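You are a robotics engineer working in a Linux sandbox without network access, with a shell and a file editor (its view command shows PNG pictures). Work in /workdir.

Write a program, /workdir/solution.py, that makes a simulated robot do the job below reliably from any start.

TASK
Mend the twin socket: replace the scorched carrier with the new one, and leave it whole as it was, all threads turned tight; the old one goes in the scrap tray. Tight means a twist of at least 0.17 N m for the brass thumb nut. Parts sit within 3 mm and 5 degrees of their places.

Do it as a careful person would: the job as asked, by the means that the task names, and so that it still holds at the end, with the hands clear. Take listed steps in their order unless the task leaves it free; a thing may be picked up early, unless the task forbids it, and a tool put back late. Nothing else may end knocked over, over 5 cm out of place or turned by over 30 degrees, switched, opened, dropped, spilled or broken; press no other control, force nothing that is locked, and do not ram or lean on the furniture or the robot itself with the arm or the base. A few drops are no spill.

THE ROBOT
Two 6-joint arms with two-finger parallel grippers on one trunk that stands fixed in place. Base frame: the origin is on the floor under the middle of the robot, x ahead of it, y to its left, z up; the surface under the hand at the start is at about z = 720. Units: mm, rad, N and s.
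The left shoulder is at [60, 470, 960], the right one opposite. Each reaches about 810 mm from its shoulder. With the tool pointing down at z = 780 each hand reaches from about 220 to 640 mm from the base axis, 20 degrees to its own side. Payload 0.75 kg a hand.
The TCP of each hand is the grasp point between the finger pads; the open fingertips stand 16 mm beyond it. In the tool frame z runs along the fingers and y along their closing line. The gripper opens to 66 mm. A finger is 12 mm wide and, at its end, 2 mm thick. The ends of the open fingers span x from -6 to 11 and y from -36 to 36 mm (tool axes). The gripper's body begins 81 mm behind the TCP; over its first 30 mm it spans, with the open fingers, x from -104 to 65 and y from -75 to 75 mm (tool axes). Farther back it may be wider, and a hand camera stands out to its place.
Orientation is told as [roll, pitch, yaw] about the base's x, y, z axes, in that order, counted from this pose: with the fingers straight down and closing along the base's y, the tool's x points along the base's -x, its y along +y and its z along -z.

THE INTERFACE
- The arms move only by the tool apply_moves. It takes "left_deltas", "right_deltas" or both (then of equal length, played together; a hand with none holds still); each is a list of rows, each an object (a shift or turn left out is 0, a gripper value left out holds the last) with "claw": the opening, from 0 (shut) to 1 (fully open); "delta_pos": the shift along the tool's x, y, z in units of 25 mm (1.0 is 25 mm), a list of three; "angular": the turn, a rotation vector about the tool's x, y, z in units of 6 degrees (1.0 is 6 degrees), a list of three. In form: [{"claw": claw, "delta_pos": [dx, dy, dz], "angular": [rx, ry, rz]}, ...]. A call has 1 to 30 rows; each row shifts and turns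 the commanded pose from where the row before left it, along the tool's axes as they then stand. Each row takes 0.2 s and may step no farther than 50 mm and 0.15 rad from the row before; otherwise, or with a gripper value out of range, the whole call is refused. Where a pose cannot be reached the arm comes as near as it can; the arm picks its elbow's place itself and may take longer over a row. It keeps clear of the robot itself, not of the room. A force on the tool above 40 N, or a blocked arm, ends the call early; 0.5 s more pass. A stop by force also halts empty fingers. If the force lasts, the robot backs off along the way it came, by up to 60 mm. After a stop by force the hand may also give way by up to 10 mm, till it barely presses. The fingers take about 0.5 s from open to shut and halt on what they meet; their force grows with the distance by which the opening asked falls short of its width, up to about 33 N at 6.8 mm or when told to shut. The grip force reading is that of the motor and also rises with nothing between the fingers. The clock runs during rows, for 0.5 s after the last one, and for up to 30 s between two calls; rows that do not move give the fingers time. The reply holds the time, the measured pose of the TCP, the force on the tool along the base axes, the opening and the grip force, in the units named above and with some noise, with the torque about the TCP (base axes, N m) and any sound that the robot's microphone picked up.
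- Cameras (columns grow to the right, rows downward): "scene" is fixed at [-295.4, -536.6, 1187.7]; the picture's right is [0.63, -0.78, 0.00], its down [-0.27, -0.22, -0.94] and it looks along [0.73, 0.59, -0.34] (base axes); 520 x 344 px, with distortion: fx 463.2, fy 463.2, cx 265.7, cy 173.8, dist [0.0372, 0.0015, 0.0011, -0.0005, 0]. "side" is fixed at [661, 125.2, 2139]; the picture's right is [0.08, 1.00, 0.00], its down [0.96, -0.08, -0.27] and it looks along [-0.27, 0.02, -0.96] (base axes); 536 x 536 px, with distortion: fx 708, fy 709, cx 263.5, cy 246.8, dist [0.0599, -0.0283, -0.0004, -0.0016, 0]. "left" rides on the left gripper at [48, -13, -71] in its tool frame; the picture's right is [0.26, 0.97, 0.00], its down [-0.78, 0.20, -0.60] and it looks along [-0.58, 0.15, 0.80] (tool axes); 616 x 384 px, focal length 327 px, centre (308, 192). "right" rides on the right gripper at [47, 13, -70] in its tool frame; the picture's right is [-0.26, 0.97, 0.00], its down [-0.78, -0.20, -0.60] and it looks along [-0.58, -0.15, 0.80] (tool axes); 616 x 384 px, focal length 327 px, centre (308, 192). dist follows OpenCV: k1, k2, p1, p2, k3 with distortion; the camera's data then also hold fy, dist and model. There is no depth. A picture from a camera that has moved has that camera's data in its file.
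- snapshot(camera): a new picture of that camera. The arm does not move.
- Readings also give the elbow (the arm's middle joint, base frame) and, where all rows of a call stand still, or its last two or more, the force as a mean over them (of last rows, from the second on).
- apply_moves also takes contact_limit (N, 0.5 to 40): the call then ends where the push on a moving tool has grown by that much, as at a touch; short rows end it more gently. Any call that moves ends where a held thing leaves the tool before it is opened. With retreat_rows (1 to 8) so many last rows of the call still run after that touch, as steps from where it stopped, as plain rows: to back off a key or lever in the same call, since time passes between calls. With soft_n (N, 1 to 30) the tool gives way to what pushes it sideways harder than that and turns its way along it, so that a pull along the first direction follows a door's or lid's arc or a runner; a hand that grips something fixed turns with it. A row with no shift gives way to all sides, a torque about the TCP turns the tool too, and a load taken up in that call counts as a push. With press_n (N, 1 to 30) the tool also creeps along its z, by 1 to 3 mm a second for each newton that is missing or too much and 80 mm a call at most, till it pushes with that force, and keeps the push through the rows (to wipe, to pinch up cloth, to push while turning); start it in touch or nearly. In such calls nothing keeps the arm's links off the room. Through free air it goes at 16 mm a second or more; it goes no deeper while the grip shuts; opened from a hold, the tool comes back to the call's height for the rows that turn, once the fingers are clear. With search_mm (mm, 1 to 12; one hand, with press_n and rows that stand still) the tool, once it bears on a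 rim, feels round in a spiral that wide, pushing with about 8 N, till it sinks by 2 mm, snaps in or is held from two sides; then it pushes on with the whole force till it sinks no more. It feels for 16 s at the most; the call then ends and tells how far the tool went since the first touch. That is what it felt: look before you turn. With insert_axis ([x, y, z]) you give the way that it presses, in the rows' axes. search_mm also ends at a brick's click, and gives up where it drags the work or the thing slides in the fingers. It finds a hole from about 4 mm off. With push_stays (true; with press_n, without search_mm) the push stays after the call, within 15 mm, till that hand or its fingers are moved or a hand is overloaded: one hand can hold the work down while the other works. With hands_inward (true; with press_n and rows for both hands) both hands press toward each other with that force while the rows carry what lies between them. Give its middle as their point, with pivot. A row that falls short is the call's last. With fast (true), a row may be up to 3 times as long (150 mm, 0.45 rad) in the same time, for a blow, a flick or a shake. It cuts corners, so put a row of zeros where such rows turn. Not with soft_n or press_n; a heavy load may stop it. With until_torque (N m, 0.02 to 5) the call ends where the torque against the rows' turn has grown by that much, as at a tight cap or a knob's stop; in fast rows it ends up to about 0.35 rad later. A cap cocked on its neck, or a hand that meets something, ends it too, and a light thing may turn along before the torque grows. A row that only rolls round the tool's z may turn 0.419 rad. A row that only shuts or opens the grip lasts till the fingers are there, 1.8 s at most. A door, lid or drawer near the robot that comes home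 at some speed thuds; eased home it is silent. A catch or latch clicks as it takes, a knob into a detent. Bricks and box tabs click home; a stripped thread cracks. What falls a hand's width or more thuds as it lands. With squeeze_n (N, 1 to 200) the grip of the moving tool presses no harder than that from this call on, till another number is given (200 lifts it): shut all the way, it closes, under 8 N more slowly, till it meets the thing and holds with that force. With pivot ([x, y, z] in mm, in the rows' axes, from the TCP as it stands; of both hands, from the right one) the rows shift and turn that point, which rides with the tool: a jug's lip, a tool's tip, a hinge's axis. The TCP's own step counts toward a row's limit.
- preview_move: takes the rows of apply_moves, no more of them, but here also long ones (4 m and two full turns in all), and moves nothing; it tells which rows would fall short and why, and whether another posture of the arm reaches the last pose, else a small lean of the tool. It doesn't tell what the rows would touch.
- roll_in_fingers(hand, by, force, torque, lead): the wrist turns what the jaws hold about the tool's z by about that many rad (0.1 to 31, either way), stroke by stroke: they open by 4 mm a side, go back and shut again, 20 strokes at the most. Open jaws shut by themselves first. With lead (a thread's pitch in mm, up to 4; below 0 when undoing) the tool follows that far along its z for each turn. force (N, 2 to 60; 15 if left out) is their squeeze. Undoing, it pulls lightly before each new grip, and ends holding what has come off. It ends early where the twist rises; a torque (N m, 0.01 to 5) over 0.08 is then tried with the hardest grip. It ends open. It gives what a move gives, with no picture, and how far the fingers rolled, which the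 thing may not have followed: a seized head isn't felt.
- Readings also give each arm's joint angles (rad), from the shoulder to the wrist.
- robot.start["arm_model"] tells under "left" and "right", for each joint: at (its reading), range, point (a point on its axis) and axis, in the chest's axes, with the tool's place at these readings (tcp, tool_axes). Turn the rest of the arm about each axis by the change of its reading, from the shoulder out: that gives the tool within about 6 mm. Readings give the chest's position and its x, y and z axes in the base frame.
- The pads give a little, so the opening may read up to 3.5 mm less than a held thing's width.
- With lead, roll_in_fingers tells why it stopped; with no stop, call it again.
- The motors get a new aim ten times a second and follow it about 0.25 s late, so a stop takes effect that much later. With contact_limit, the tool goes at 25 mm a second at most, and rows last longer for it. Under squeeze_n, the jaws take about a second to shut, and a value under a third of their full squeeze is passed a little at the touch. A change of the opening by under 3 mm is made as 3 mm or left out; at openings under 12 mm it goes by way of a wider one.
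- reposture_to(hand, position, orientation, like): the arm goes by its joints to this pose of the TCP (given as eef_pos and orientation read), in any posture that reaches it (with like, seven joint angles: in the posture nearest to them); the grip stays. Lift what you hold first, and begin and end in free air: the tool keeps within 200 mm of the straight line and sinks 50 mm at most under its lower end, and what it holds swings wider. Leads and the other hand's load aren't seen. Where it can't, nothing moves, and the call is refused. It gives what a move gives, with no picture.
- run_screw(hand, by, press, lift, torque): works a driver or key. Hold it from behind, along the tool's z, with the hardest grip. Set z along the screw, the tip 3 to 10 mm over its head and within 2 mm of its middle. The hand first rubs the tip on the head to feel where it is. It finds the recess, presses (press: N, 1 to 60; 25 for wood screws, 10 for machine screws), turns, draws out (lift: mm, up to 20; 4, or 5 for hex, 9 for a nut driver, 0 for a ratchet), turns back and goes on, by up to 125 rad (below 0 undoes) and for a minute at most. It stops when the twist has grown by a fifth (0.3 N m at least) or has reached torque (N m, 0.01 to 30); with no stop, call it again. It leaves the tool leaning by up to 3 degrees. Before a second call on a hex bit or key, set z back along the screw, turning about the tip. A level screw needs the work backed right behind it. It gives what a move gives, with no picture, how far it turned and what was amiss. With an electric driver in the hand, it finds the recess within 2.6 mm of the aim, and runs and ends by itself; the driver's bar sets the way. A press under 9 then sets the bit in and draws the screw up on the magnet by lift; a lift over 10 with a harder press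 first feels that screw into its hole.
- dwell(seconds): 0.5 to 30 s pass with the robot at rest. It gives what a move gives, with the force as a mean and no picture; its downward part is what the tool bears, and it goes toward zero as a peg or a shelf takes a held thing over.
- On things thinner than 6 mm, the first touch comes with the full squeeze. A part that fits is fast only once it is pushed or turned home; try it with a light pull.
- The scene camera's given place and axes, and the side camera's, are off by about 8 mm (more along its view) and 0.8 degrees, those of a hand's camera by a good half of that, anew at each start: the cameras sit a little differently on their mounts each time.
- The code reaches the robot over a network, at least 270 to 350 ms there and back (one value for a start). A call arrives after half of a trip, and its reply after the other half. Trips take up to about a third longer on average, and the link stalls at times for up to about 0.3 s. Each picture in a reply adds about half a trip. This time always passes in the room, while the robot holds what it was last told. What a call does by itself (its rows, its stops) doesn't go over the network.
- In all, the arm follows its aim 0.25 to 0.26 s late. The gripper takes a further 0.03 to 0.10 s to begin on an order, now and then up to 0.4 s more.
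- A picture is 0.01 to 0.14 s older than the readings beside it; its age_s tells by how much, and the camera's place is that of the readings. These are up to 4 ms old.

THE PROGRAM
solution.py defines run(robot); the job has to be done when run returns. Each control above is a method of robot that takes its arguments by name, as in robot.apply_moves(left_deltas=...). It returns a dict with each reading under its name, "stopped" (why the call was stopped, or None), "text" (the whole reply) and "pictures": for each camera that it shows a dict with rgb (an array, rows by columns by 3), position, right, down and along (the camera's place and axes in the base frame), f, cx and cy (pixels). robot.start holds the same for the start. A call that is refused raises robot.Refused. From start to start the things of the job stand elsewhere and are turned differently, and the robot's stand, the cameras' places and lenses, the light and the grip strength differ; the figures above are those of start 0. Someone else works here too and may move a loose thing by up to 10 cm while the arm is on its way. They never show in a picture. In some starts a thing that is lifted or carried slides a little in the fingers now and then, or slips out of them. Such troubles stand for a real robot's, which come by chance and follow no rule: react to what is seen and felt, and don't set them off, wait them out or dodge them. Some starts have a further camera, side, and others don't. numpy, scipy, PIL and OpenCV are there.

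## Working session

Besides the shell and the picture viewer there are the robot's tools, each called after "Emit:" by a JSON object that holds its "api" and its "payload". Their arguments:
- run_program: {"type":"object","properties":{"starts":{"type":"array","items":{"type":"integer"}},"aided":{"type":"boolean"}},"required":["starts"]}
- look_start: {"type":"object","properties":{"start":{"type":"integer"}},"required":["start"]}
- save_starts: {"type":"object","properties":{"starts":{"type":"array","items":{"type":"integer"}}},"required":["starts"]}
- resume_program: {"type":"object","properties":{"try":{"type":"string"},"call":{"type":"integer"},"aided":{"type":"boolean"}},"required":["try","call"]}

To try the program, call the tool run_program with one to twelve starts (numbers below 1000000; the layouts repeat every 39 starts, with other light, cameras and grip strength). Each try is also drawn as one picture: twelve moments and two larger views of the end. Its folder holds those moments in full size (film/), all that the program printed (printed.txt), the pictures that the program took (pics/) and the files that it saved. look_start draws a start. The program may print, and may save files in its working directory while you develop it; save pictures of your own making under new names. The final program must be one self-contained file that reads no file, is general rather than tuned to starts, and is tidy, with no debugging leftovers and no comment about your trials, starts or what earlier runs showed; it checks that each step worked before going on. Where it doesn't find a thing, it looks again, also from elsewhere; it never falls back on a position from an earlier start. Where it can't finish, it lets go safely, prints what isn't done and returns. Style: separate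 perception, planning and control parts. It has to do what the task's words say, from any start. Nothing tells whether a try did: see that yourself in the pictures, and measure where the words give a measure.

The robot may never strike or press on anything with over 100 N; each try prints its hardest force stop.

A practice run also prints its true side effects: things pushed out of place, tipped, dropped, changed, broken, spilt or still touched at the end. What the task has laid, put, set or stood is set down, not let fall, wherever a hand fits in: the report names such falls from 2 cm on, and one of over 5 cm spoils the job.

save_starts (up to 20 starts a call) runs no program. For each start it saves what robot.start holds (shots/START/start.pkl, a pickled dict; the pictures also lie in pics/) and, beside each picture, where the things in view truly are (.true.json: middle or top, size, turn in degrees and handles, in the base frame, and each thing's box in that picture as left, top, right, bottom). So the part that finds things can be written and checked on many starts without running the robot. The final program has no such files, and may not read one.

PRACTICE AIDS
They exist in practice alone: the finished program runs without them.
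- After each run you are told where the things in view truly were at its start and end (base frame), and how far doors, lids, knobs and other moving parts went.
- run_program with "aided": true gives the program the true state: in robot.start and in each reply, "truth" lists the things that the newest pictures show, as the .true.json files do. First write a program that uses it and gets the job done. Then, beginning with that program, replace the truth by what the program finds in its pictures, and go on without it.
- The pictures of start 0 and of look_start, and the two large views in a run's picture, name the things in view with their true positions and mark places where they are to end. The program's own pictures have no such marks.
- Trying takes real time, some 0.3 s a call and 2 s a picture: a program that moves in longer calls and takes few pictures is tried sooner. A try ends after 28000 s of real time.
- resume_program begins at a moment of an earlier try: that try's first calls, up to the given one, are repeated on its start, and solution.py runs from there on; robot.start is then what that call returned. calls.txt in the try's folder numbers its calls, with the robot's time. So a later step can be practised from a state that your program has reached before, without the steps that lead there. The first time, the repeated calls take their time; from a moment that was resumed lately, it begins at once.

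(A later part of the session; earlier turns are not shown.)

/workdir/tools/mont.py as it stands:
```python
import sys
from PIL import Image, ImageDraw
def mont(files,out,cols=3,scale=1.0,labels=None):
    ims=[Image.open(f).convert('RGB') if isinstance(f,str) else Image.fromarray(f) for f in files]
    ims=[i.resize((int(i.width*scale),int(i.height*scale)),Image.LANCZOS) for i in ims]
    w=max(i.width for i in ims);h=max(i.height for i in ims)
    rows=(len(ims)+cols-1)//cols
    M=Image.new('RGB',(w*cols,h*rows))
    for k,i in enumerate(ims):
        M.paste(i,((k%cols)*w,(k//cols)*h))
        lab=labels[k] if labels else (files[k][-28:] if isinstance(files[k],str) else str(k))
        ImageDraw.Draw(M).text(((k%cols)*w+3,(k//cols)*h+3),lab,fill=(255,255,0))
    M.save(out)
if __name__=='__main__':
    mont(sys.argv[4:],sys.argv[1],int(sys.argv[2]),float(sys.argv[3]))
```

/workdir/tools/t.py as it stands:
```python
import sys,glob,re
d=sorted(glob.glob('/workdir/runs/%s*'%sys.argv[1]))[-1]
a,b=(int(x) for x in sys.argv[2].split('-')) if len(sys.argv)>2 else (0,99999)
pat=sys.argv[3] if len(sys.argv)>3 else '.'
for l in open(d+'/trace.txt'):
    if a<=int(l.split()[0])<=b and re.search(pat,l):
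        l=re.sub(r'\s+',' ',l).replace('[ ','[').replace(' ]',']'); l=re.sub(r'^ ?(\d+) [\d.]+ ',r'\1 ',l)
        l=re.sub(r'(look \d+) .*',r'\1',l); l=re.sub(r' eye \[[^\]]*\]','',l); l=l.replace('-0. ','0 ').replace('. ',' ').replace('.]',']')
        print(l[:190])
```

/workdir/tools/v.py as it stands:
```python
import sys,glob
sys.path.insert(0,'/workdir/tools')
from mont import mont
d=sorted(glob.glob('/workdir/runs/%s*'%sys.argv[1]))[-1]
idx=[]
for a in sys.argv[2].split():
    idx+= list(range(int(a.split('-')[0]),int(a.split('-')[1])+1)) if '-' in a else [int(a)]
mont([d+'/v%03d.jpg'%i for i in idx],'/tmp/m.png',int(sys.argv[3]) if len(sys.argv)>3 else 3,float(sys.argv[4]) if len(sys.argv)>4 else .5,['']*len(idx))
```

```bash
cd /workdir && python3 tools/t.py 016_start7 214-327 '^(?!.*(settle|>reach|>let_go|>lift|>set_down|grip))'
```

```text
214 look 31
214 track cover ok 0.95/104 d [-0.3 -0.3 0 -0.1 0.1 -0] TRUE [293, -54, 740] y-72 t0 err [-5 6.7 0] -0.9 
214 === STEP 4 call 214 real 423 cpu 17 
214 >park scorched carrier right 2 
214 plan grasp (0.01,left,[0 0 21]) lean 0 
215 rise 42 l at [286.2 -44.9 838.4] q7 -0.04 F [-2 4.8 -7.5] Mz -0.03 w 66.1 
217 travel 3 h 837 left [-1.4 -0.7 0.9] posture [440.3 0.9 -0.5] l at [382.8 195.8 808.2] q7 -0.47 F [3.4 -3 3.7] Mz 0.00 w 66.1 
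219 look 32
219 track socket ok 0.83/281 d [0.3 0.3 0 0 0 -0.2] TRUE [387, 188, 757] y-72 t0 err [-5.9 7.4 0] -1.1 
221 look 33
221 track socket ok 0.82/278 d [0 0 0 0 0 0] TRUE [387, 188, 757] y-72 t0 err [-5.9 7.3 0] -1.1 
225 lower 3 left [0.2 0.5 -0.9 0.3 2.6 -3] l at [381.3 195.9 760.1] q7 -0.47 F [0.7 -1.1 -6] Mz -0.05 w 58.0 
229 rise 14 l at [379.7 197.3 771] q7 -0.46 F [4.5 -3.5 -9.3] Mz -0.04 w 41.5 TRUE [385, 189, 759] y-72 t0 err [-5.2 7.7 -0.3] -1.2 
230 look 34
230 measure scorched carrier ok 0.59/252 d [-0.4 -0.1 -0.1 0 0.3 -0] local [-1.1 0.1 20.9] TRUE [385, 189, 759] y-72 t0 err [-5 7.4 -0.4] -1.2 
230 plan parking [420 24 720] 
231 rise 58 l at [380.3 196.8 827.8] q7 -0.46 F [-3.1 1.5 -10.7] Mz -0.01 w 41.5 TRUE [386, 189, 815] y-72 t1 err [-5.4 6.9 0.4] -1.1 
233 travel 3 h 829 left [-1.5 -0.5 2.8] posture [585.6 1.3 1.3] l at [420.7 24.2 758.1] q7 1.28 F [-9.5 12.9 1.8] Mz 0.01 w 41.5 
234 look 35
234 measure scorched carrier ok 0.65/251 d [-0.4 0.4 -0.7 0.3 0.2 0] local [-1.5 -0.4 21.6] TRUE [426, 16, 746] y18 t1 err [-3.9 8.2 -1] -1.0 
236 lower 1 left [2 -1.8 8.9 -10.4 -11.5 -1.9] l at [420.7 22.1 750.5] q7 1.27 F [14.6 -17.5 9.2] Mz 0.01 w 41.5 TRUE [427, 14, 738] y17 t1 err [-4.8 8 -0.6] -0.3 
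236 !!! TROUBLE something is in the way of the scorched carrier 
236 >park scorched carrier right 2 
236 plan parking [288 348 720] 
237 rise 80 l at [418.9 22.3 829.7] q7 1.27 F [-2.7 2.5 -9.9] Mz -0.02 w 41.5 TRUE [424, 14, 817] y17 t1 err [-3.7 8.3 -0.4] -0.3 
239 travel 3 h 830 left [-0.7 -0.9 2.3] posture [270.7 0.5 -0.1] l at [288 350 759.3] q7 -0.11 F [3.4 -2.9 4.7] Mz 0.06 w 41.5 
240 look 36
240 measure scorched carrier ok 0.67/251 d [0.8 0.1 0.2 0 -0.1 -0.2] local [-0.7 -0.1 21.4] TRUE [294, 343, 747] y-42 t1 err [-5.7 6.7 -0.6] -1.5 
244 lower 3 left [2.4 -0.4 -1 -4 -6.8 4.6] l at [290.1 348.1 740.4] q7 -0.10 F [-4 2.5 24.2] Mz 0.17 w 41.5 TRUE [296, 341, 728] y-41 t0 err [-5.5 6.6 -0.5] -2.1 
247 rise 28 l at [290.5 349.8 768.5] q7 -0.12 F [6.8 -5.2 -9.9] Mz -0.03 w 57.7 
248 look 37
248 track scorched carrier ok 0.68/269 d [-0.1 0 0 0.1 0.1 0] TRUE [296, 341, 728] y-41 t0 err [-5.3 6.5 0.5] -2.0 
248 === STEP 5 call 248 real 478 cpu 22 
248 >fit new carrier socket ([0 0 20],[0 0 20]) 
248 >fetch new carrier socket ([0 0 20],[0 0 20]) 
248 plan grasp (0.01,left,[0 0 21]) lean 0 
248 plan grasp (0.77,left,[-3 0 20.6]) lean 16 
248 plan grasp (0.77,left,[-3 0 20.6]) lean 16 
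249 rise 7 l at [288.1 351.1 776.6] q7 -0.13 F [1.9 -1.6 -9] Mz -0.03 w 57.7 
250 travel 2 h 776 left [-5.8 1.9 -2.9] posture [339.3 0.8 0.2] l at [361.2 387.3 791.3] q7 0.15 F [-11.5 2.8 2.4] Mz 0.02 w 57.7 
252 look 38
252 track new carrier ok 0.93/136 d [12 0.2 6.7 -0.4 -2 0.9] TRUE [344, 387, 734] y-21 t8 err [-1.1 7.5 -1.5] 0.3 
254 look 39
254 track new carrier ok 0.93/196 d [0.1 0.5 0.4 1.4 -0.1 0.1] TRUE [344, 387, 734] y-21 t8 err [-1.4 7.2 -1.2] 0.4 
258 lower 3 left [5 -1 1.3 -1.6 -7.6 6.3] l at [348.6 392.1 746.5] q7 0.12 F [-6.5 2.7 6] Mz -0.03 w 57.7 
264 rise 12 l at [343.1 393 757.1] q7 0.10 F [9.6 -3.5 -9] Mz -0.08 w 41.5 TRUE [344, 387, 746] y-21 t8 err [-1.9 7.1 -1.5] 0.5 
265 look 40
265 measure new carrier ok 0.84/180 d [0.5 -0.1 -0.1 0.4 -0.3 -0.1] local [-2.5 0.1 21.1] TRUE [344, 387, 746] y-21 t8 err [-2.3 7.4 -1.7] 0.4 
265 >insert left socket ([0 0 20],[0 0 20]) 
266 rise 78 l at [347.8 391.8 838.1] q7 0.08 F [-3.2 1.2 -9.1] Mz -0.07 w 41.5 TRUE [348, 385, 827] y-22 t9 err [-1.4 8.2 -1.7] 1.6 
268 travel 3 h 835 left [2.8 -3.2 1.4] posture [481.9 1.2 -0.3] l at [379.5 195.2 780.6] q7 -0.35 F [-0.1 -0.6 2.9] Mz 0.04 w 41.5 
268 >aim left socket [0 0 20] 
269 look 41
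269 measure new carrier ok 0.90/180 d [0.1 0.1 0.2 0.4 -0.1 -0.1] local [-2.3 -0.1 20.9] TRUE [380, 192, 769] y-72 t1 err [-1.7 6.8 -0.6] 1.0 
269 track socket ok 0.95/47 d [0.2 -1.1 0 0 0 0.2] TRUE [386, 188, 757] y-72 t0 err [-3.7 8 0] 1.0 
277 look 42
277 measure new carrier ok 0.90/180 d [-0.2 -0.1 -0.5 0.4 0.1 -0.1] local [-2.6 0.1 21.3] TRUE [387, 190, 761] y-72 t0 err [-4.1 5.8 -2.5] 1.1 
277 track socket ok 0.86/71 d [-0.1 0.1 0 0 0 0] TRUE [386, 188, 757] y-72 t0 err [-3.7 7.8 0] 1.1 
287 lower 3 left [1.1 -0.8 3.6 -1.7 -7.3 2.1] l at [384.2 191.6 764.8] q7 -0.33 F [-5.5 4.4 11.8] Mz 0.13 w 41.5 TRUE [387, 189, 754] y-72 t1 err [-3.6 6 -1.9] 1.2 
288 rise 7 l at [383.8 190.8 773.3] q7 -0.33 F [3.3 -3.5 -8.3] Mz -0.03 w 41.5 TRUE [387, 188, 762] y-72 t1 err [-4 6.2 -1.4] 1.1 
288 >aim left socket [0 0 20] 
289 look 43
289 measure new carrier ok 0.89/180 d [0.4 0.2 0.1 0.3 -0.8 -0.1] local [-2.2 -0.2 21.4] TRUE [387, 188, 762] y-72 t1 err [-4.3 6.3 -1.3] 1.1 
289 track socket ok 0.93/68 d [-0.8 0.3 0 0 0 0.2] TRUE [387, 188, 757] y-72 t0 err [-4.8 7 0] 1.2 
299 lower 4 left [0.9 -1.3 -1.6 -5.2 -4.3 -2.7] l at [384.2 190.4 759.6] q7 -0.33 F [-2.6 1.6 7.2] Mz -0.08 w 41.5 TRUE [387, 188, 749] y-72 t0 err [-3.9 5.6 -2.1] 1.1 
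302 rise 28 l at [384 188.7 790.7] q7 -0.34 F [2 -2.2 -6.4] Mz -0.01 w 57.7 
303 look 44
303 track socket ok 0.83/310 d [-1.2 -0.1 0 0 0 0.2] TRUE [387, 188, 757] y-72 t0 err [-4.3 5.9 0] 1.4 
303 measure new carrier ok 0.94/200 d [-0.1 -0.1 -1 -0.3 -0.5 0] local [-0.1 -0.1 19] TRUE [387, 188, 748] y-72 t0 err [-4.2 5.7 -0.4] 1.4 
303 === STEP 6 call 303 real 546 cpu 24 
303 >move_bar contact bar 
303 >fit contact bar new carrier ([0 -9.5 8]) 
303 >fetch contact bar new carrier ([0 -9.5 8]) 
303 plan grasp (0.01,left,[0 0 28.5]) lean 0 
303 plan grasp (0.32,left,[-1.5 0 28.4]) lean 8 
303 plan grasp (0.31,left,[-1.5 0 28.4]) lean 8 
304 rise 46 l at [383.3 189.6 837.4] q7 -0.36 F [-1.9 3.1 -7.7] Mz -0.05 w 57.7 
306 travel 3 h 837 left [-0.7 -0.1 -1] posture [301.9 0.8 -0.1] l at [300.2 353.6 800.8] q7 -0.11 F [2.9 -1.3 6.5] Mz 0.06 w 57.7 
308 look 45
308 track scorched carrier ok 0.71/200 d [0.1 0 0 0.1 0 0] 
310 look 46
310 track scorched carrier ok 0.73/191 d [0 0 0 0 0 -0] TRUE [296, 341, 728] y-41 t0 err [-4 6.2 0.5] 0.3 
312 lower 2 left [-0.5 0.9 -1.2 4.2 3.2 0.3] l at [299 354.4 755.2] q7 -0.10 F [-3.2 2.5 4.8] Mz 0.06 w 14.8 
318 rise 17 l at [300.2 355 772.2] q7 -0.10 F [2.2 -1.1 -8.8] Mz -0.05 w 7.0 TRUE [304, 349, 754] y-41 t0 err [-4.7 6.8 0.2] 0.5 
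319 look 47
319 measure contact bar ok 0.74/74 d [-0.3 0.3 0.7 -0.5 -0.4 -0.1] local [-3 -0.3 27.1] TRUE [304, 349, 754] y-41 t0 err [-4.7 6.3 0.9] 0.4 
319 >insert left new carrier ([0 -9.5 8]) 
320 rise 63 l at [301.1 354.4 836.6] q7 -0.12 F [-2.1 0.9 -9.4] Mz -0.04 w 7.0 TRUE [304, 347, 818] y-42 t1 err [-3.7 7.6 1.3] 1.3 
321 STOP stopped in row 8 (left hand): the held thing left the tool; the commanded pose is now the measured one 
321 !!! TROUBLE stopped in row 8 (left hand): the held thing left the tool; the commanded pose is now the measured one 
321 >move_bar contact bar 
321 >fit contact bar new carrier ([0 -9.5 8]) 
321 >fetch contact bar new carrier ([0 -9.5 8]) 
321 plan grasp (0.01,left,[0 0 28.5]) lean 0 
321 >insert left new carrier ([0 -9.5 8]) 
324 travel 3 h 835 left [-0.2 2.6 -0.2] posture [467.1 1.1 -0.4] l at [393 193.9 799.6] q7 -0.40 F [2.7 -3.3 4.8] Mz 0.01 w 0.0 
324 >aim left new carrier [0 -9.5 8] 
325 look 48
325 !!! TROUBLE the contact bar has slipped out 
325 >move_bar contact bar 
325 >fit contact bar new carrier ([0 -9.5 8]) 
325 >fetch contact bar new carrier ([0 -9.5 8]) 
325 plan grasp (0.01,left,[0 0 28.5]) lean 0 
325 plan grasp (30.02,left,[0 0 28.5]) lean 0 
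325 plan grasp (30.01,left,[0 0 28.5]) lean 0 
326 rise 37 l at [394.2 192.8 836.9] q7 -0.41 F [-2.3 2.2 -8.2] Mz -0.03 w 0.0 
```

```bash
cd /workdir && python3 tools/t.py 016_start12 250-357 '^(?!.*(settle|>|grip|plan|travel|rise))' | cut -c1-170
```

```text
252 look 40
252 measure new carrier ok 0.92/182 d [0.1 -0.2 0.1 -0.4 -0.2 -0.1] local [0.2 0.2 20.5] TRUE [403, 238, 771] y-93 t1 err [0.5 -0.6 -1.5] -0.1 
252 track socket ok 0.91/60 d [-0.6 -1 0 0 0 -0.2] TRUE [405, 236, 757] y-93 t0 err [-1.7 1 0] -0.4 
256 look 41
256 measure new carrier ok 0.91/182 d [-0.1 -0.6 -0.3 -0.3 0 -0.2] local [0 0.6 20.8] TRUE [405, 236, 760] y-93 t1 err [-1.3 0.6 -1.7] -0.5 
256 track socket ok 0.85/65 d [0 0 0 0 0 0] TRUE [405, 236, 757] y-93 t0 err [-1.7 1 0] -0.4 
264 lower 2 left [0.1 0.1 4.5 -2.6 -0.3 -7] l at [402.9 237.1 765.3] q7 -1.04 F [-1.3 1.3 10.2] Mz -0.11 w 41.5 TRUE [404, 236, 755] y-94 t1 err [-0.6 1 -2] 0.2 
266 look 42
266 measure new carrier ok 0.92/182 d [-0.2 -0.4 0.4 -0.3 0.3 -0.1] local [-0.2 0.4 20.4] TRUE [405, 236, 761] y-93 t1 err [-1.6 0.4 -1.8] -0.7 
266 track socket ok 0.91/60 d [0.3 0.6 0 0 0 0.1] TRUE [404, 236, 757] y-93 t0 err [-1.3 1.4 0] -0.3 
276 lower 4 left [0.7 -0.3 -0.8 -3.7 -0.9 1.2] l at [403.1 237.2 759.6] q7 -1.02 F [-6.8 4.1 11.5] Mz 0.07 w 41.5 TRUE [405, 236, 749] y-93 t0 err [-1.6 1 -1.3] -0.2 
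280 look 43
280 track socket ok 0.85/275 d [-0.2 -0.2 0 0 0 -0.1] TRUE [404, 236, 757] y-93 t0 err [-1.1 1.2 0] -0.4 
280 measure new carrier ok 0.95/191 d [-0.3 -0.1 -1.2 0.1 0 0] local [-0.3 -0.1 18.8] TRUE [405, 236, 748] y-93 t0 err [-2 0.9 -0.7] -0.4 
280 === STEP 6 call 280 real 503 cpu 22 
285 look 44
285 track scorched carrier ok 0.74/196 d [-0.1 -0.2 0 0 0.1 -0] TRUE [508, 117, 728] y-63 t0 err [-1.7 1.5 0.5] -0.7 
288 look 45
288 track scorched carrier ok 0.74/182 d [0 0 0 0 0 0] TRUE [508, 117, 728] y-63 t0 err [-1.7 1.6 0.5] -0.7 
293 lower 2 left [0.9 0.2 0.4 1.4 -1 2.7] l at [514.9 124.8 756.8] q7 -0.51 F [4.1 -1.6 4.2] Mz -0.04 w 14.2 
298 look 46
298 measure contact bar ok 0.81/75 d [0.2 0.2 1 0 -0.2 -0.1] local [3 -0.2 27.3] TRUE [517, 121, 755] y-63 t1 err [-1.2 1.5 1] -1.2 
302 look 47
302 measure contact bar ok 0.79/75 d [0.6 -0.3 -0.2 -0.5 -0.3 0.1] local [3.6 0.3 27.4] TRUE [415, 236, 781] y-93 t0 err [-2 0.4 0.1] -0.4 
302 track socket ok 0.84/122 d [-0.1 -0.1 0 0 0 -0] TRUE [404, 236, 757] y-93 t0 err [-1.4 1.1 -0] -0.5 
302 measure new carrier ok 0.84/87 d [0 0 0 0 0 0.1] local [-0.3 -0.2 20] TRUE [405, 236, 748] y-93 t0 err [-2.2 0.8 0.5] -0.3 
312 look 48
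312 measure contact bar ok 0.79/76 d [0 0.1 -0.1 -0.3 -0.2 0.2] local [3.6 -0.1 27.5] TRUE [414, 235, 771] y-93 t2 err [-2 1 -0.3] -0.4 
312 track socket ok 0.78/120 d [0 0 0 0 0 0] TRUE [404, 236, 757] y-93 t0 err [-1.4 1.1 -0] -0.4 
312 measure new carrier ok 0.74/85 d [0 0 0 0 0 -0] local [-0.3 -0.2 19.9] TRUE [405, 236, 748] y-93 t0 err [-2.2 0.8 0.4] -0.3 
322 lower 2 left [1.7 -0.9 8.9 -3.2 -9.7 0.3] l at [414.3 236.7 784.5] q7 -1.31 F [-7.3 3.9 9.6] Mz -0.05 w 7.2 TRUE [417, 234, 767] y-93 t0 err [-2.8 1.2 -0.2] -0.3 
324 look 49
324 measure contact bar ok 0.73/77 d [-0.1 -0.4 0.3 -0.5 -0.6 0] local [3.4 0.4 27.3] TRUE [417, 235, 771] y-93 t1 err [-2.6 0.7 0.1] -0.4 
324 track socket ok 0.79/115 d [-0.2 -0.4 0 0 0 0] TRUE [404, 236, 757] y-93 t0 err [-1 0.9 -0] -0.4 
324 measure new carrier ok 0.76/82 d [0 -0.1 0 0 0 -0] local [-0.3 -0.2 19.9] TRUE [405, 236, 748] y-93 t0 err [-1.8 0.6 0.4] -0.3 
327 look 50
327 measure contact bar ok 0.78/77 d [0.4 -0.3 -0.1 0 0 0.1] local [3.7 0.3 27.3] TRUE [415, 235, 770] y-93 t1 err [-2.4 1.3 0.4] -0.3 
327 track socket ok 0.80/117 d [-0.1 0.1 0 0 0 0.1] TRUE [404, 236, 757] y-93 t0 err [-1.1 0.8 -0] -0.3 
327 measure new carrier ok 0.77/83 d [-0.1 0 0 0 0 0] local [-0.4 -0.2 19.9] TRUE [405, 236, 748] y-93 t0 err [-1.9 0.4 0.4] -0.2 
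336 lower 4 left [1.3 -0.6 3.6 -4.5 -4.4 -1.5] l at [413.6 236.8 779] q7 -1.33 F [-6.7 5.5 15.8] Mz -0.11 w 7.2 TRUE [416, 234, 762] y-93 t9 err [-2.1 1.2 -0.5] -0.3 
338 look 51
338 measure contact bar ok 0.75/70 d [-1.7 -0.4 1.8 0.1 8.1 -0.2] local [1.8 0.4 25.9] TRUE [415, 234, 773] y-93 t9 err [-1.7 1.1 1.1] -0.7 
338 track socket ok 0.80/118 d [-0.5 -1.3 0 0 0 -0.1] TRUE [405, 236, 757] y-93 t0 err [-0.8 0.2 -0] -0.4 
338 measure new carrier ok 0.77/86 d [0 0 0 0 0 0] local [-0.4 -0.2 19.9] TRUE [406, 235, 748] y-93 t0 err [-1.6 0.8 0.4] -0.3 
347 look 52
347 measure contact bar ok 0.81/70 d [-0.2 0 -0.4 0 0.9 -0.1] local [1.6 0 26.3] TRUE [416, 233, 770] y-93 t1 err [-3.5 1.9 -0.5] -0.1 
347 track socket ok 0.75/109 d [0.1 0.1 0 0 0 -0.2] TRUE [405, 236, 757] y-93 t0 err [-0.9 0.3 -0] -0.7 
347 measure new carrier ok 0.71/78 d [0.1 0.2 -0.1 0 0 0.1] local [-0.4 -0.1 19.8] TRUE [406, 235, 748] y-93 t0 err [-1.9 1 0.3] -0.4 
353 lower 4 left [0.4 -0.2 0.4 -1.5 -5.4 0.1] l at [412.9 234.6 774.5] q7 -1.09 F [-7.1 5.5 5.8] Mz 0.01 w 7.2 TRUE [415, 234, 758] y-93 t1 err [-2 1.3 0.2] -0.4 
357 look 53
357 track socket ok 0.74/233 d [-0.1 0.3 0 0 0 -0.2] TRUE [405, 236, 757] y-93 t0 err [-1.2 0.2 -0] -0.9 
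357 measure contact bar ok 0.76/94 d [0.1 0.1 0.4 -0.8 -0.3 -0.3] local [0.1 -9.4 8.4] TRUE [415, 234, 758] y-93 t0 err [-1.9 1.3 0.2] -0.9 
357 === STEP 7 call 357 real 605 cpu 27 
```

```bash
cd /workdir && python3 tools/t.py 016_start12 425-545 '^(?!.*(settle|>|grip|plan|travel|rise|look))' | cut -c1-170
```

```text
428 measure scorched carrier ok 0.74/76 d [0 -1.2 0.2 0.2 -0.2 -0.2] local [0.3 -1.2 20.2] TRUE [301, -102, 738] y-92 t1 err [-0.4 3.5 0] -0.2 
431 measure scorched carrier ok 0.53/76 d [2 -1 0.6 0.1 6 -0.2] local [-1.7 -1 19.6] TRUE [423, -98, 807] y-125 t1 err [1.9 5.2 1.1] 0.1 
431 track scrap tray ok 0.91/23 d [1.7 5.6 0 0 0 0.2] TRUE [416, -98, 734] y-65 t0 err [2.9 2.4 0.1] 0.3 
434 lower 1 left [2.8 1.1 8.3 10.3 -7.8 -0.5] r at [418.7 -97 751.7] q7 -0.10 F [4.5 3.2 7.4] Mz 0.06 w 41.5 TRUE [419, -100, 735] y-125 t3 err [2.7 5.6 5.9] 0.3 
434 !!! TROUBLE the scorched carrier did not get down into the tray 
437 measure scorched carrier ok 0.52/75 d [-0.8 -0.8 -3.4 0.5 5.8 -0.1] local [-0.6 -0.8 23] TRUE [417, -99, 802] y-125 t2 err [2.9 5 2] 0.2 
437 track scrap tray ok 0.88/24 d [0.3 0.5 0 0 0 0] TRUE [416, -98, 734] y-65 t0 err [2.3 2.5 0.1] 0.3 
440 lower 1 left [1 0.3 6.6 6.7 -6.5 -3.1] r at [415.5 -99 753.1] q7 -0.10 F [0.6 -0.9 8.9] Mz 0.01 w 41.5 TRUE [417, -101, 736] y-125 t5 err [2.4 5.8 3.3] 0.2 
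440 !!! TROUBLE the scorched carrier did not get down into the tray 
443 measure scorched carrier FAIL 0.45/75 d [0 0 0 0 0 0] local [-0.6 0 23] TRUE [418, -102, 805] y-95 t5 err [0 6.5 2.9] 0.4 
443 measure scorched carrier FAIL 0.46/75 d [0 0 0 0 0 0] local [-0.6 0 23] TRUE [418, -102, 805] y-95 t5 err [0 6.5 2.9] 0.4 
443 track scrap tray ok 0.83/24 d [0.4 0.5 0 0 0 -0] TRUE [416, -98, 734] y-65 t0 err [1.7 2.6 0.1] 0.3 
447 lower 2 left [1.1 1 2.8 6.3 -2.8 -3.2] r at [418.3 -99.7 749.2] q7 -0.80 F [-5.4 -5.1 8.4] Mz 0.08 w 41.5 TRUE [419, -101, 733] y-96 t0 err [-0.2 6.7 2.4] 1.1 
450 === STEP 9 call 450 real 750 cpu 33 
456 track cover ok 0.95/100 d [-0.1 -0.1 0 0 0 0.2] TRUE [303, 44, 740] y-123 t0 err [-2.2 2.4 0] 0.4 
459 track cover ok 0.95/103 d [0 0 0 0 0 0] TRUE [303, 44, 740] y-123 t0 err [-2.2 2.4 0] 0.4 
467 lower 4 left [0.2 -0.1 -0.4 2.9 -0.7 -4] l at [301 46.2 756.7] q7 -1.08 F [-5.9 12 0.9] Mz 0.02 w 65.5 
470 measure cover ok 0.89/92 d [-0.3 -0.3 0.2 0 -0.3 -0] local [-0.1 0.3 36.5] TRUE [303, 42, 752] y-123 t0 err [-1.8 2.7 -0.1] 0.7 
474 measure cover ok 0.83/93 d [-0.1 -0.5 -0.4 -0.2 0.3 -0.1] local [-0.2 0.5 37] TRUE [325, 237, 824] y-93 t0 err [-4 1.4 -2] -0.1 
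474 track socket ok 0.70/265 d [0.1 0.3 0 0 0 0.1] TRUE [406, 235, 757] y-93 t0 err [-2.1 0.8 -0] 0.1 
495 lower 14 left [1.1 -0.8 10.9 -3.5 -2.7 0.9] l at [404.7 235.1 787.9] q7 -1.02 F [-3.6 1 20.2] Mz 0.03 w 57.4 TRUE [406, 234, 770] y-93 t1 err [-0.9 0.9 0.9] 0.1 
498 measure cover ok 0.87/93 d [0.3 -0.6 0.3 -0.2 -0.2 -0.1] local [0.1 0.6 36.7] TRUE [323, 239, 822] y-93 t1 err [-2.2 1 0.9] 0.1 
498 track socket ok 0.76/265 d [0 -0.6 0 0 0 -0.1] TRUE [406, 235, 757] y-93 t0 err [-1.5 0.8 -0] -0.1 
523 lower 16 left [0.8 -0.4 0.8 -1.5 -7.1 2.8] l at [404.8 235.3 777.5] q7 -1.03 F [0.3 0.2 19.4] Mz 0.00 w 57.4 TRUE [407, 235, 760] y-93 t0 err [-1.6 0.4 0.8] 0.1 
527 track socket ok 0.89/145 d [-0.4 -0.5 0 0 0 -0.1] TRUE [406, 235, 757] y-93 t0 err [-1 0.3 -0] -0.2 
527 measure cover ok 0.96/99 d [0.2 -0.6 0.5 -1.2 -0.2 0.2] local [0.2 -0.6 20.5] TRUE [407, 235, 760] y-93 t0 err [-1.8 0.5 0.5] 0.0 
527 === STEP 10 call 527 real 878 cpu 35 
532 track thumb nut ok 0.79/74 d [0.1 -0.4 0 0 0 0] TRUE [377, 32, 726] y40 t0 err [-2.4 1.4 0] 67.2 
534 track thumb nut ok 0.79/73 d [0 0 0 0 0 0] TRUE [377, 32, 726] y40 t0 err [-2.4 1.4 0] 67.2 
544 lower 2 left [-0.4 -0.7 -0.9 -5.7 2.7 2.5] l at [374.2 32.7 738.5] q7 -0.32 F [-10.8 14.3 3.8] Mz 0.02 w 36.0 
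```

```bash
cd /workdir && python3 tools/t.py 016_start12 548-716 '^(?!.*(settle|>|grip 36|plan|travel|look))' | sed 's/TRUE \[459.*TRUE/B/; s/ l at / /' | cut -c1-150 | awk 'NR<22 || NR>44'; python3 tools/v.py 016_start12 "41 45 48 50 51 53" 3 .6
```

```text
548 rise 12 [374.2 33.3 751] q7 -0.32 F [11.7 -14.3 -6.7] Mz -0.04 w 22.6 TRUE [377, 31, 739] y41 t0 err [-2.7 2 -1.1] 66.2 
549 measure thumb nut ok 0.86/48 d [0 0.1 0 -0.3 -0.1 0] local [-0.3 -0.1 19.1] TRUE [377, 31, 739] y41 t0 err [-2.8 1.9 -1.1] 66.2 
550 rise 76 [373.9 33.7 825.4] q7 -0.31 F [-1.1 1.5 -6.6] Mz 0.03 w 22.6 TRUE [377, 32, 813] y41 t1 err [-3.1 1.4 -0.7] 66.1 
552 measure thumb nut ok 0.91/48 d [0 -0.3 0 -0.1 0.1 -0] local [-0.4 0.3 19] TRUE [405, 175, 817] y65 t1 err [-3.7 0.8 -1.4] 67.0 
552 track socket ok 0.67/97 d [0 0.2 0 0 0 -0.1] TRUE [406, 235, 757] y-93 t0 err [-1.6 0.1 -0.1] -0.2 
562 measure thumb nut ok 0.91/48 d [0.1 0 0.1 -0.2 -0.1 0] local [-0.2 0 19] TRUE [404, 173, 804] y65 t2 err [-2.5 1.7 1.1] 67.0 
562 track socket ok 0.85/67 d [0 0 0 0 0 -0] TRUE [406, 235, 757] y-93 t0 err [-1.7 0.1 -0.1] -0.2 
567 lower 2 left [1.5 -0.4 9 -3.3 -3.1 -0.1] [402.4 174.9 813.8] q7 -0.12 F [0.8 -0.1 12.4] Mz -0.03 w 22.6 TRUE [405, 173, 800] y64 t3 err [-2.5 1.7 
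568 rise 4 [402.2 175 818.1] q7 -0.13 F [3.6 -2.3 -6.3] Mz -0.01 w 22.5 TRUE [405, 173, 805] y64 t3 err [-2.7 1.8 0.2] 67.7 
569 measure thumb nut ok 0.91/48 d [0.2 0 0.4 0 -1.2 0] local [0 0 18.6] TRUE [405, 173, 805] y64 t3 err [-2.8 1.9 0.6] 67.7 
569 track socket ok 0.86/67 d [0.1 0.2 0 0 0 -0] TRUE [406, 235, 757] y-93 t0 err [-1.8 0.2 -0.1] -0.2 
572 measure thumb nut ok 0.91/48 d [0.1 0.1 -0.1 -0.1 -0.2 0] local [0.1 -0.1 18.7] TRUE [403, 173, 803] y64 t2 err [-2.3 2 0.4] 67.9 
572 track socket ok 0.84/67 d [0 0 0 0 0 -0] TRUE [406, 235, 757] y-93 t0 err [-1.8 0.2 -0.1] -0.2 
574 lower 2 left [1.7 -1.2 7.7 -7.7 -8.6 0.9] [402.4 174.4 812.3] q7 -0.12 F [4.9 -3.9 11.4] Mz -0.03 w 22.6 TRUE [405, 172, 800] y64 t8 err [-2.3 2 -
575 rise 5 [401.7 174.9 816.9] q7 -0.12 F [3.4 -2.7 -5.1] Mz -0.01 w 22.6 TRUE [405, 173, 805] y64 t8 err [-3 1.5 -0.8] 67.8 
576 measure thumb nut ok 0.90/47 d [0.1 -0.2 1 -0.1 -6.1 0] local [0.2 0.2 17.7] TRUE [405, 173, 805] y64 t8 err [-2.5 1.3 0.2] 67.8 
576 track socket ok 0.85/62 d [0.2 -0.1 0 0 0 0] TRUE [406, 235, 757] y-93 t0 err [-1.7 0.4 -0.1] -0.2 
579 measure thumb nut ok 0.92/47 d [1 0.1 0 -0.2 -0.8 0] local [1.2 -0.1 17.5] TRUE [401, 174, 803] y64 t3 err [-2.1 1.9 0.6] 67.6 
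579 track socket ok 0.79/63 d [0.1 -0.1 0 0 0 -0] TRUE [406, 235, 757] y-93 t0 err [-1.6 0.5 -0.1] -0.2 
589 lower 2 left [0.3 0.9 8.4 1 -1 3.4] [399.6 177.6 811.8] q7 -0.15 F [-0.2 1.3 10.1] Mz 0.05 w 22.6 TRUE [403, 174, 800] y64 t2 err [-2.6 2.5 0.2] 6
590 rise 5 [399.3 177.9 816.6] q7 -0.15 F [6.5 -5.1 -5.8] Mz -0.01 w 22.6 TRUE [403, 174, 805] y64 t2 err [-2.9 2.8 0] 68.0 
642 roll [401.5 176 803.6] q7 2.33 F [-5.6 4.2 1.9] Mz 0.04 w 35.9 TRUE [404, 174, 792] y162 t0 B [407, 234, 757] y-93 t0 
643 grip 0 [401.7 176.4 803.5] q7 2.35 F [-4.4 4.6 2.4] Mz 0.02 w 22.8 
644 roll [401.2 175.1 802.8] q7 -2.35 F [-3.3 2.8 2.9] Mz 0.10 w 22.8 TRUE [404, 174, 791] y-108 t B [407, 234, 757] y-93 t0 
646 roll [401.8 176.3 802.6] q7 2.33 F [2.5 -1.9 1.6] Mz -0.04 w 35.9 TRUE [404, 174, 791] y-108 t B [407, 234, 757] y-93 t0 
647 grip 0 [402 176.5 802.5] q7 2.35 F [-1.3 1.9 2.2] Mz 0.03 w 22.8 
648 roll [400.8 176 801.7] q7 -2.35 F [-3.5 2.4 1.3] Mz 0.12 w 22.8 TRUE [404, 175, 790] y-17 t0 B [407, 235, 757] y-93 t0 
650 roll [401.2 176.2 801.4] q7 2.34 F [0.7 0.1 0.3] Mz -0.01 w 35.9 TRUE [404, 175, 790] y-18 t0 B [407, 235, 757] y-93 t0 
653 grip 0 [401.3 176.8 802.1] q7 2.35 F [-0.2 -0.3 0.4] Mz 0.03 w 22.8 
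654 roll [400.9 176.5 802] q7 -2.35 F [-1.7 -0.6 -0.3] Mz 0.11 w 22.8 TRUE [404, 175, 790] y73 t0 B [407, 235, 757] y-93 t0 
656 roll [401.6 176.7 802.7] q7 2.34 F [3.5 -2.1 -2.7] Mz 0.02 w 35.9 TRUE [404, 175, 789] y73 t0 B [407, 235, 757] y-93 t0 
657 track socket ok 0.77/231 d [0.1 0 0 0 0 -0.1] TRUE [407, 235, 757] y-93 t0 err [-2.2 0.4 -0.1] 0.3 
657 measure thumb nut ok 0.81/74 d [0.4 0.1 0.8 0 0.1 0] local [-59.6 0.1 63.7] TRUE [404, 175, 789] y73 t0 err [-2.1 0.8 0.6] 14.3 
658 roll [401.9 175.7 802.1] q7 2.35 F [2 -1.8 -2.1] Mz 0.03 w 35.9 TRUE [404, 175, 789] y73 t0 B [407, 235, 757] y-93 t0 
659 grip 0 [401.8 175.3 802.2] q7 2.35 F [3.9 -3.9 -0.2] Mz 0.01 w 22.8 
660 roll [401.2 175.8 802] q7 -2.35 F [4.6 -4.1 -0.3] Mz 0.05 w 22.8 TRUE [403, 175, 789] y163 t0 B [406, 235, 757] y-93 t0 
662 roll [401.7 176.3 802.7] q7 2.33 F [3.4 -3.5 -2.2] Mz -0.06 w 35.9 TRUE [403, 175, 789] y163 t0 B [406, 235, 757] y-93 t0 
663 grip 0 [401.5 175.3 802.8] q7 2.34 F [6.1 -5.1 -0.3] Mz 0.04 w 22.8 
664 roll [400.9 176.3 802.5] q7 -2.35 F [-0.6 0.2 0.5] Mz 0.04 w 22.8 TRUE [402, 176, 788] y-106 t B [406, 236, 757] y-94 t0 
666 roll [401.2 176.2 803.5] q7 2.33 F [2.9 -2.3 -1.3] Mz 0.01 w 35.9 TRUE [402, 176, 788] y-107 t B [406, 236, 757] y-94 t0 
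669 grip 0 [401.4 175.2 801.2] q7 2.33 F [-2.2 1.6 1.4] Mz 0.01 w 22.8 
670 roll [400.7 175.8 801] q7 -2.35 F [0.5 -1.3 0] Mz 0.04 w 22.8 TRUE [402, 175, 787] y-16 t0 B [406, 235, 757] y-94 t0 
672 roll [401.1 176.1 801] q7 2.33 F [2.2 -2.1 0.3] Mz -0.02 w 35.9 TRUE [402, 175, 787] y-16 t0 B [406, 235, 757] y-94 t0 
673 grip 0 [400.7 175.7 801] q7 2.35 F [-2.9 1.7 0.8] Mz 0.08 w 22.9 
674 roll [401.1 175.9 800.7] q7 -2.34 F [3.9 -2.9 -0.3] Mz 0.09 w 22.9 TRUE [403, 176, 787] y75 t0 B [407, 236, 757] y-93 t0 
676 roll [400.7 176.1 800.5] q7 2.34 F [0.3 0.4 0.3] Mz -0.04 w 35.9 TRUE [403, 176, 786] y74 t0 B [407, 236, 757] y-93 t0 
677 track socket ok 0.77/226 d [0.1 0 0 0 0 -0.1] TRUE [407, 236, 757] y-93 t0 err [-2.1 -0.5 -0.1] 0.2 
677 measure thumb nut ok 0.84/67 d [0.2 0.4 0.2 -0.1 0.1 -0] local [-59.8 0.4 61] TRUE [403, 176, 786] y74 t0 err [-1.5 -0.2 0.8] 13.2 
678 roll [401 175.6 800.4] q7 2.35 F [0.6 -0.7 0.5] Mz -0.02 w 35.9 TRUE [403, 176, 786] y74 t0 B [407, 236, 757] y-93 t0 
679 grip 0 [401.1 176.1 800.3] q7 2.35 F [2.1 0 -0.3] Mz 0.01 w 22.9 
680 STOP stopped in row 6 (left hand): the held thing left the tool; the commanded pose is now the measured one 
680 roll [401.1 177.3 800.5] q7 0.28 F [0 0.2 2.1] Mz 0.03 w 12.2 TRUE [417, 174, 786] y62 t0 B [420, 234, 757] y-93 t0 
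682 roll [400.5 174.8 800.8] q7 2.33 F [1.4 -4.3 0.5] Mz -0.18 w 36.1 TRUE [425, 191, 786] y64 t0 B [426, 251, 757] y-90 t0 
691 grip 0 [402.4 174.2 802.3] q7 2.34 F [3.6 -3.1 -0.8] Mz -0.05 w 0.4 
692 !!! TROUBLE the fingers did not shut on the thumb nut 
693 rise 34 [405.5 172.2 847.3] q7 2.35 F [-0.1 1.7 -7.1] Mz -0.01 w 35.5 
697 track socket ok 0.79/204 d [17.2 -18.1 0 0 0 2] TRUE [426, 251, 757] y-90 t0 err [-2.2 0.8 -0.1] -0.8 
701 track socket ok 0.80/227 d [0 0.1 0 0 0 0.1] TRUE [426, 251, 757] y-90 t0 err [-2.3 0.8 -0.1] -0.7 
703 lower 2 left [-1.2 -0.3 -2.4 2.2 5 0.7] [421.7 191.4 797] q7 2.34 F [0.1 -1.5 4.4] Mz 0.00 w 35.5 
707 track socket ok 0.76/226 d [0 0 0 0 0 0.1] TRUE [426, 251, 757] y-90 t0 err [-2.3 0.8 -0.1] -0.7 
707 measure thumb nut ok 0.83/70 d [0.1 0 -0.2 0 0 0] local [-59.9 0 60.1] TRUE [425, 191, 786] y64 t0 err [-2 0.9 -0.1] 25.3 
708 grip 0 [421.8 192.6 799.5] q7 2.34 F [4.3 -3.4 -0.4] Mz -0.01 w 24.1 
709 STOP stopped in row 10 (left hand): the held thing left the tool; the commanded pose is now the measured one 
709 roll [421.1 190.7 800] q7 -1.30 F [1.1 -1.2 0.7] Mz 0.00 w 0.0 TRUE [423, 214, 786] y57 t0 B [428, 274, 757] y-94 t0 
711 roll [421 190.5 799.9] q7 2.34 F [-0.6 0.3 0.1] Mz 0.03 w 36.0 TRUE [395, 216, 786] y48 t0 B [409, 274, 757] y-103 t 
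712 grip 0 [421.2 190.5 799.9] q7 2.35 F [1.7 -0.7 1.4] Mz 0.03 w 0.0 
713 !!! TROUBLE the fingers did not shut on the thumb nut 
714 rise 37 [424.5 187.8 845.9] q7 2.35 F [-1.1 -0.3 -6.4] Mz 0.01 w 36.0 
```

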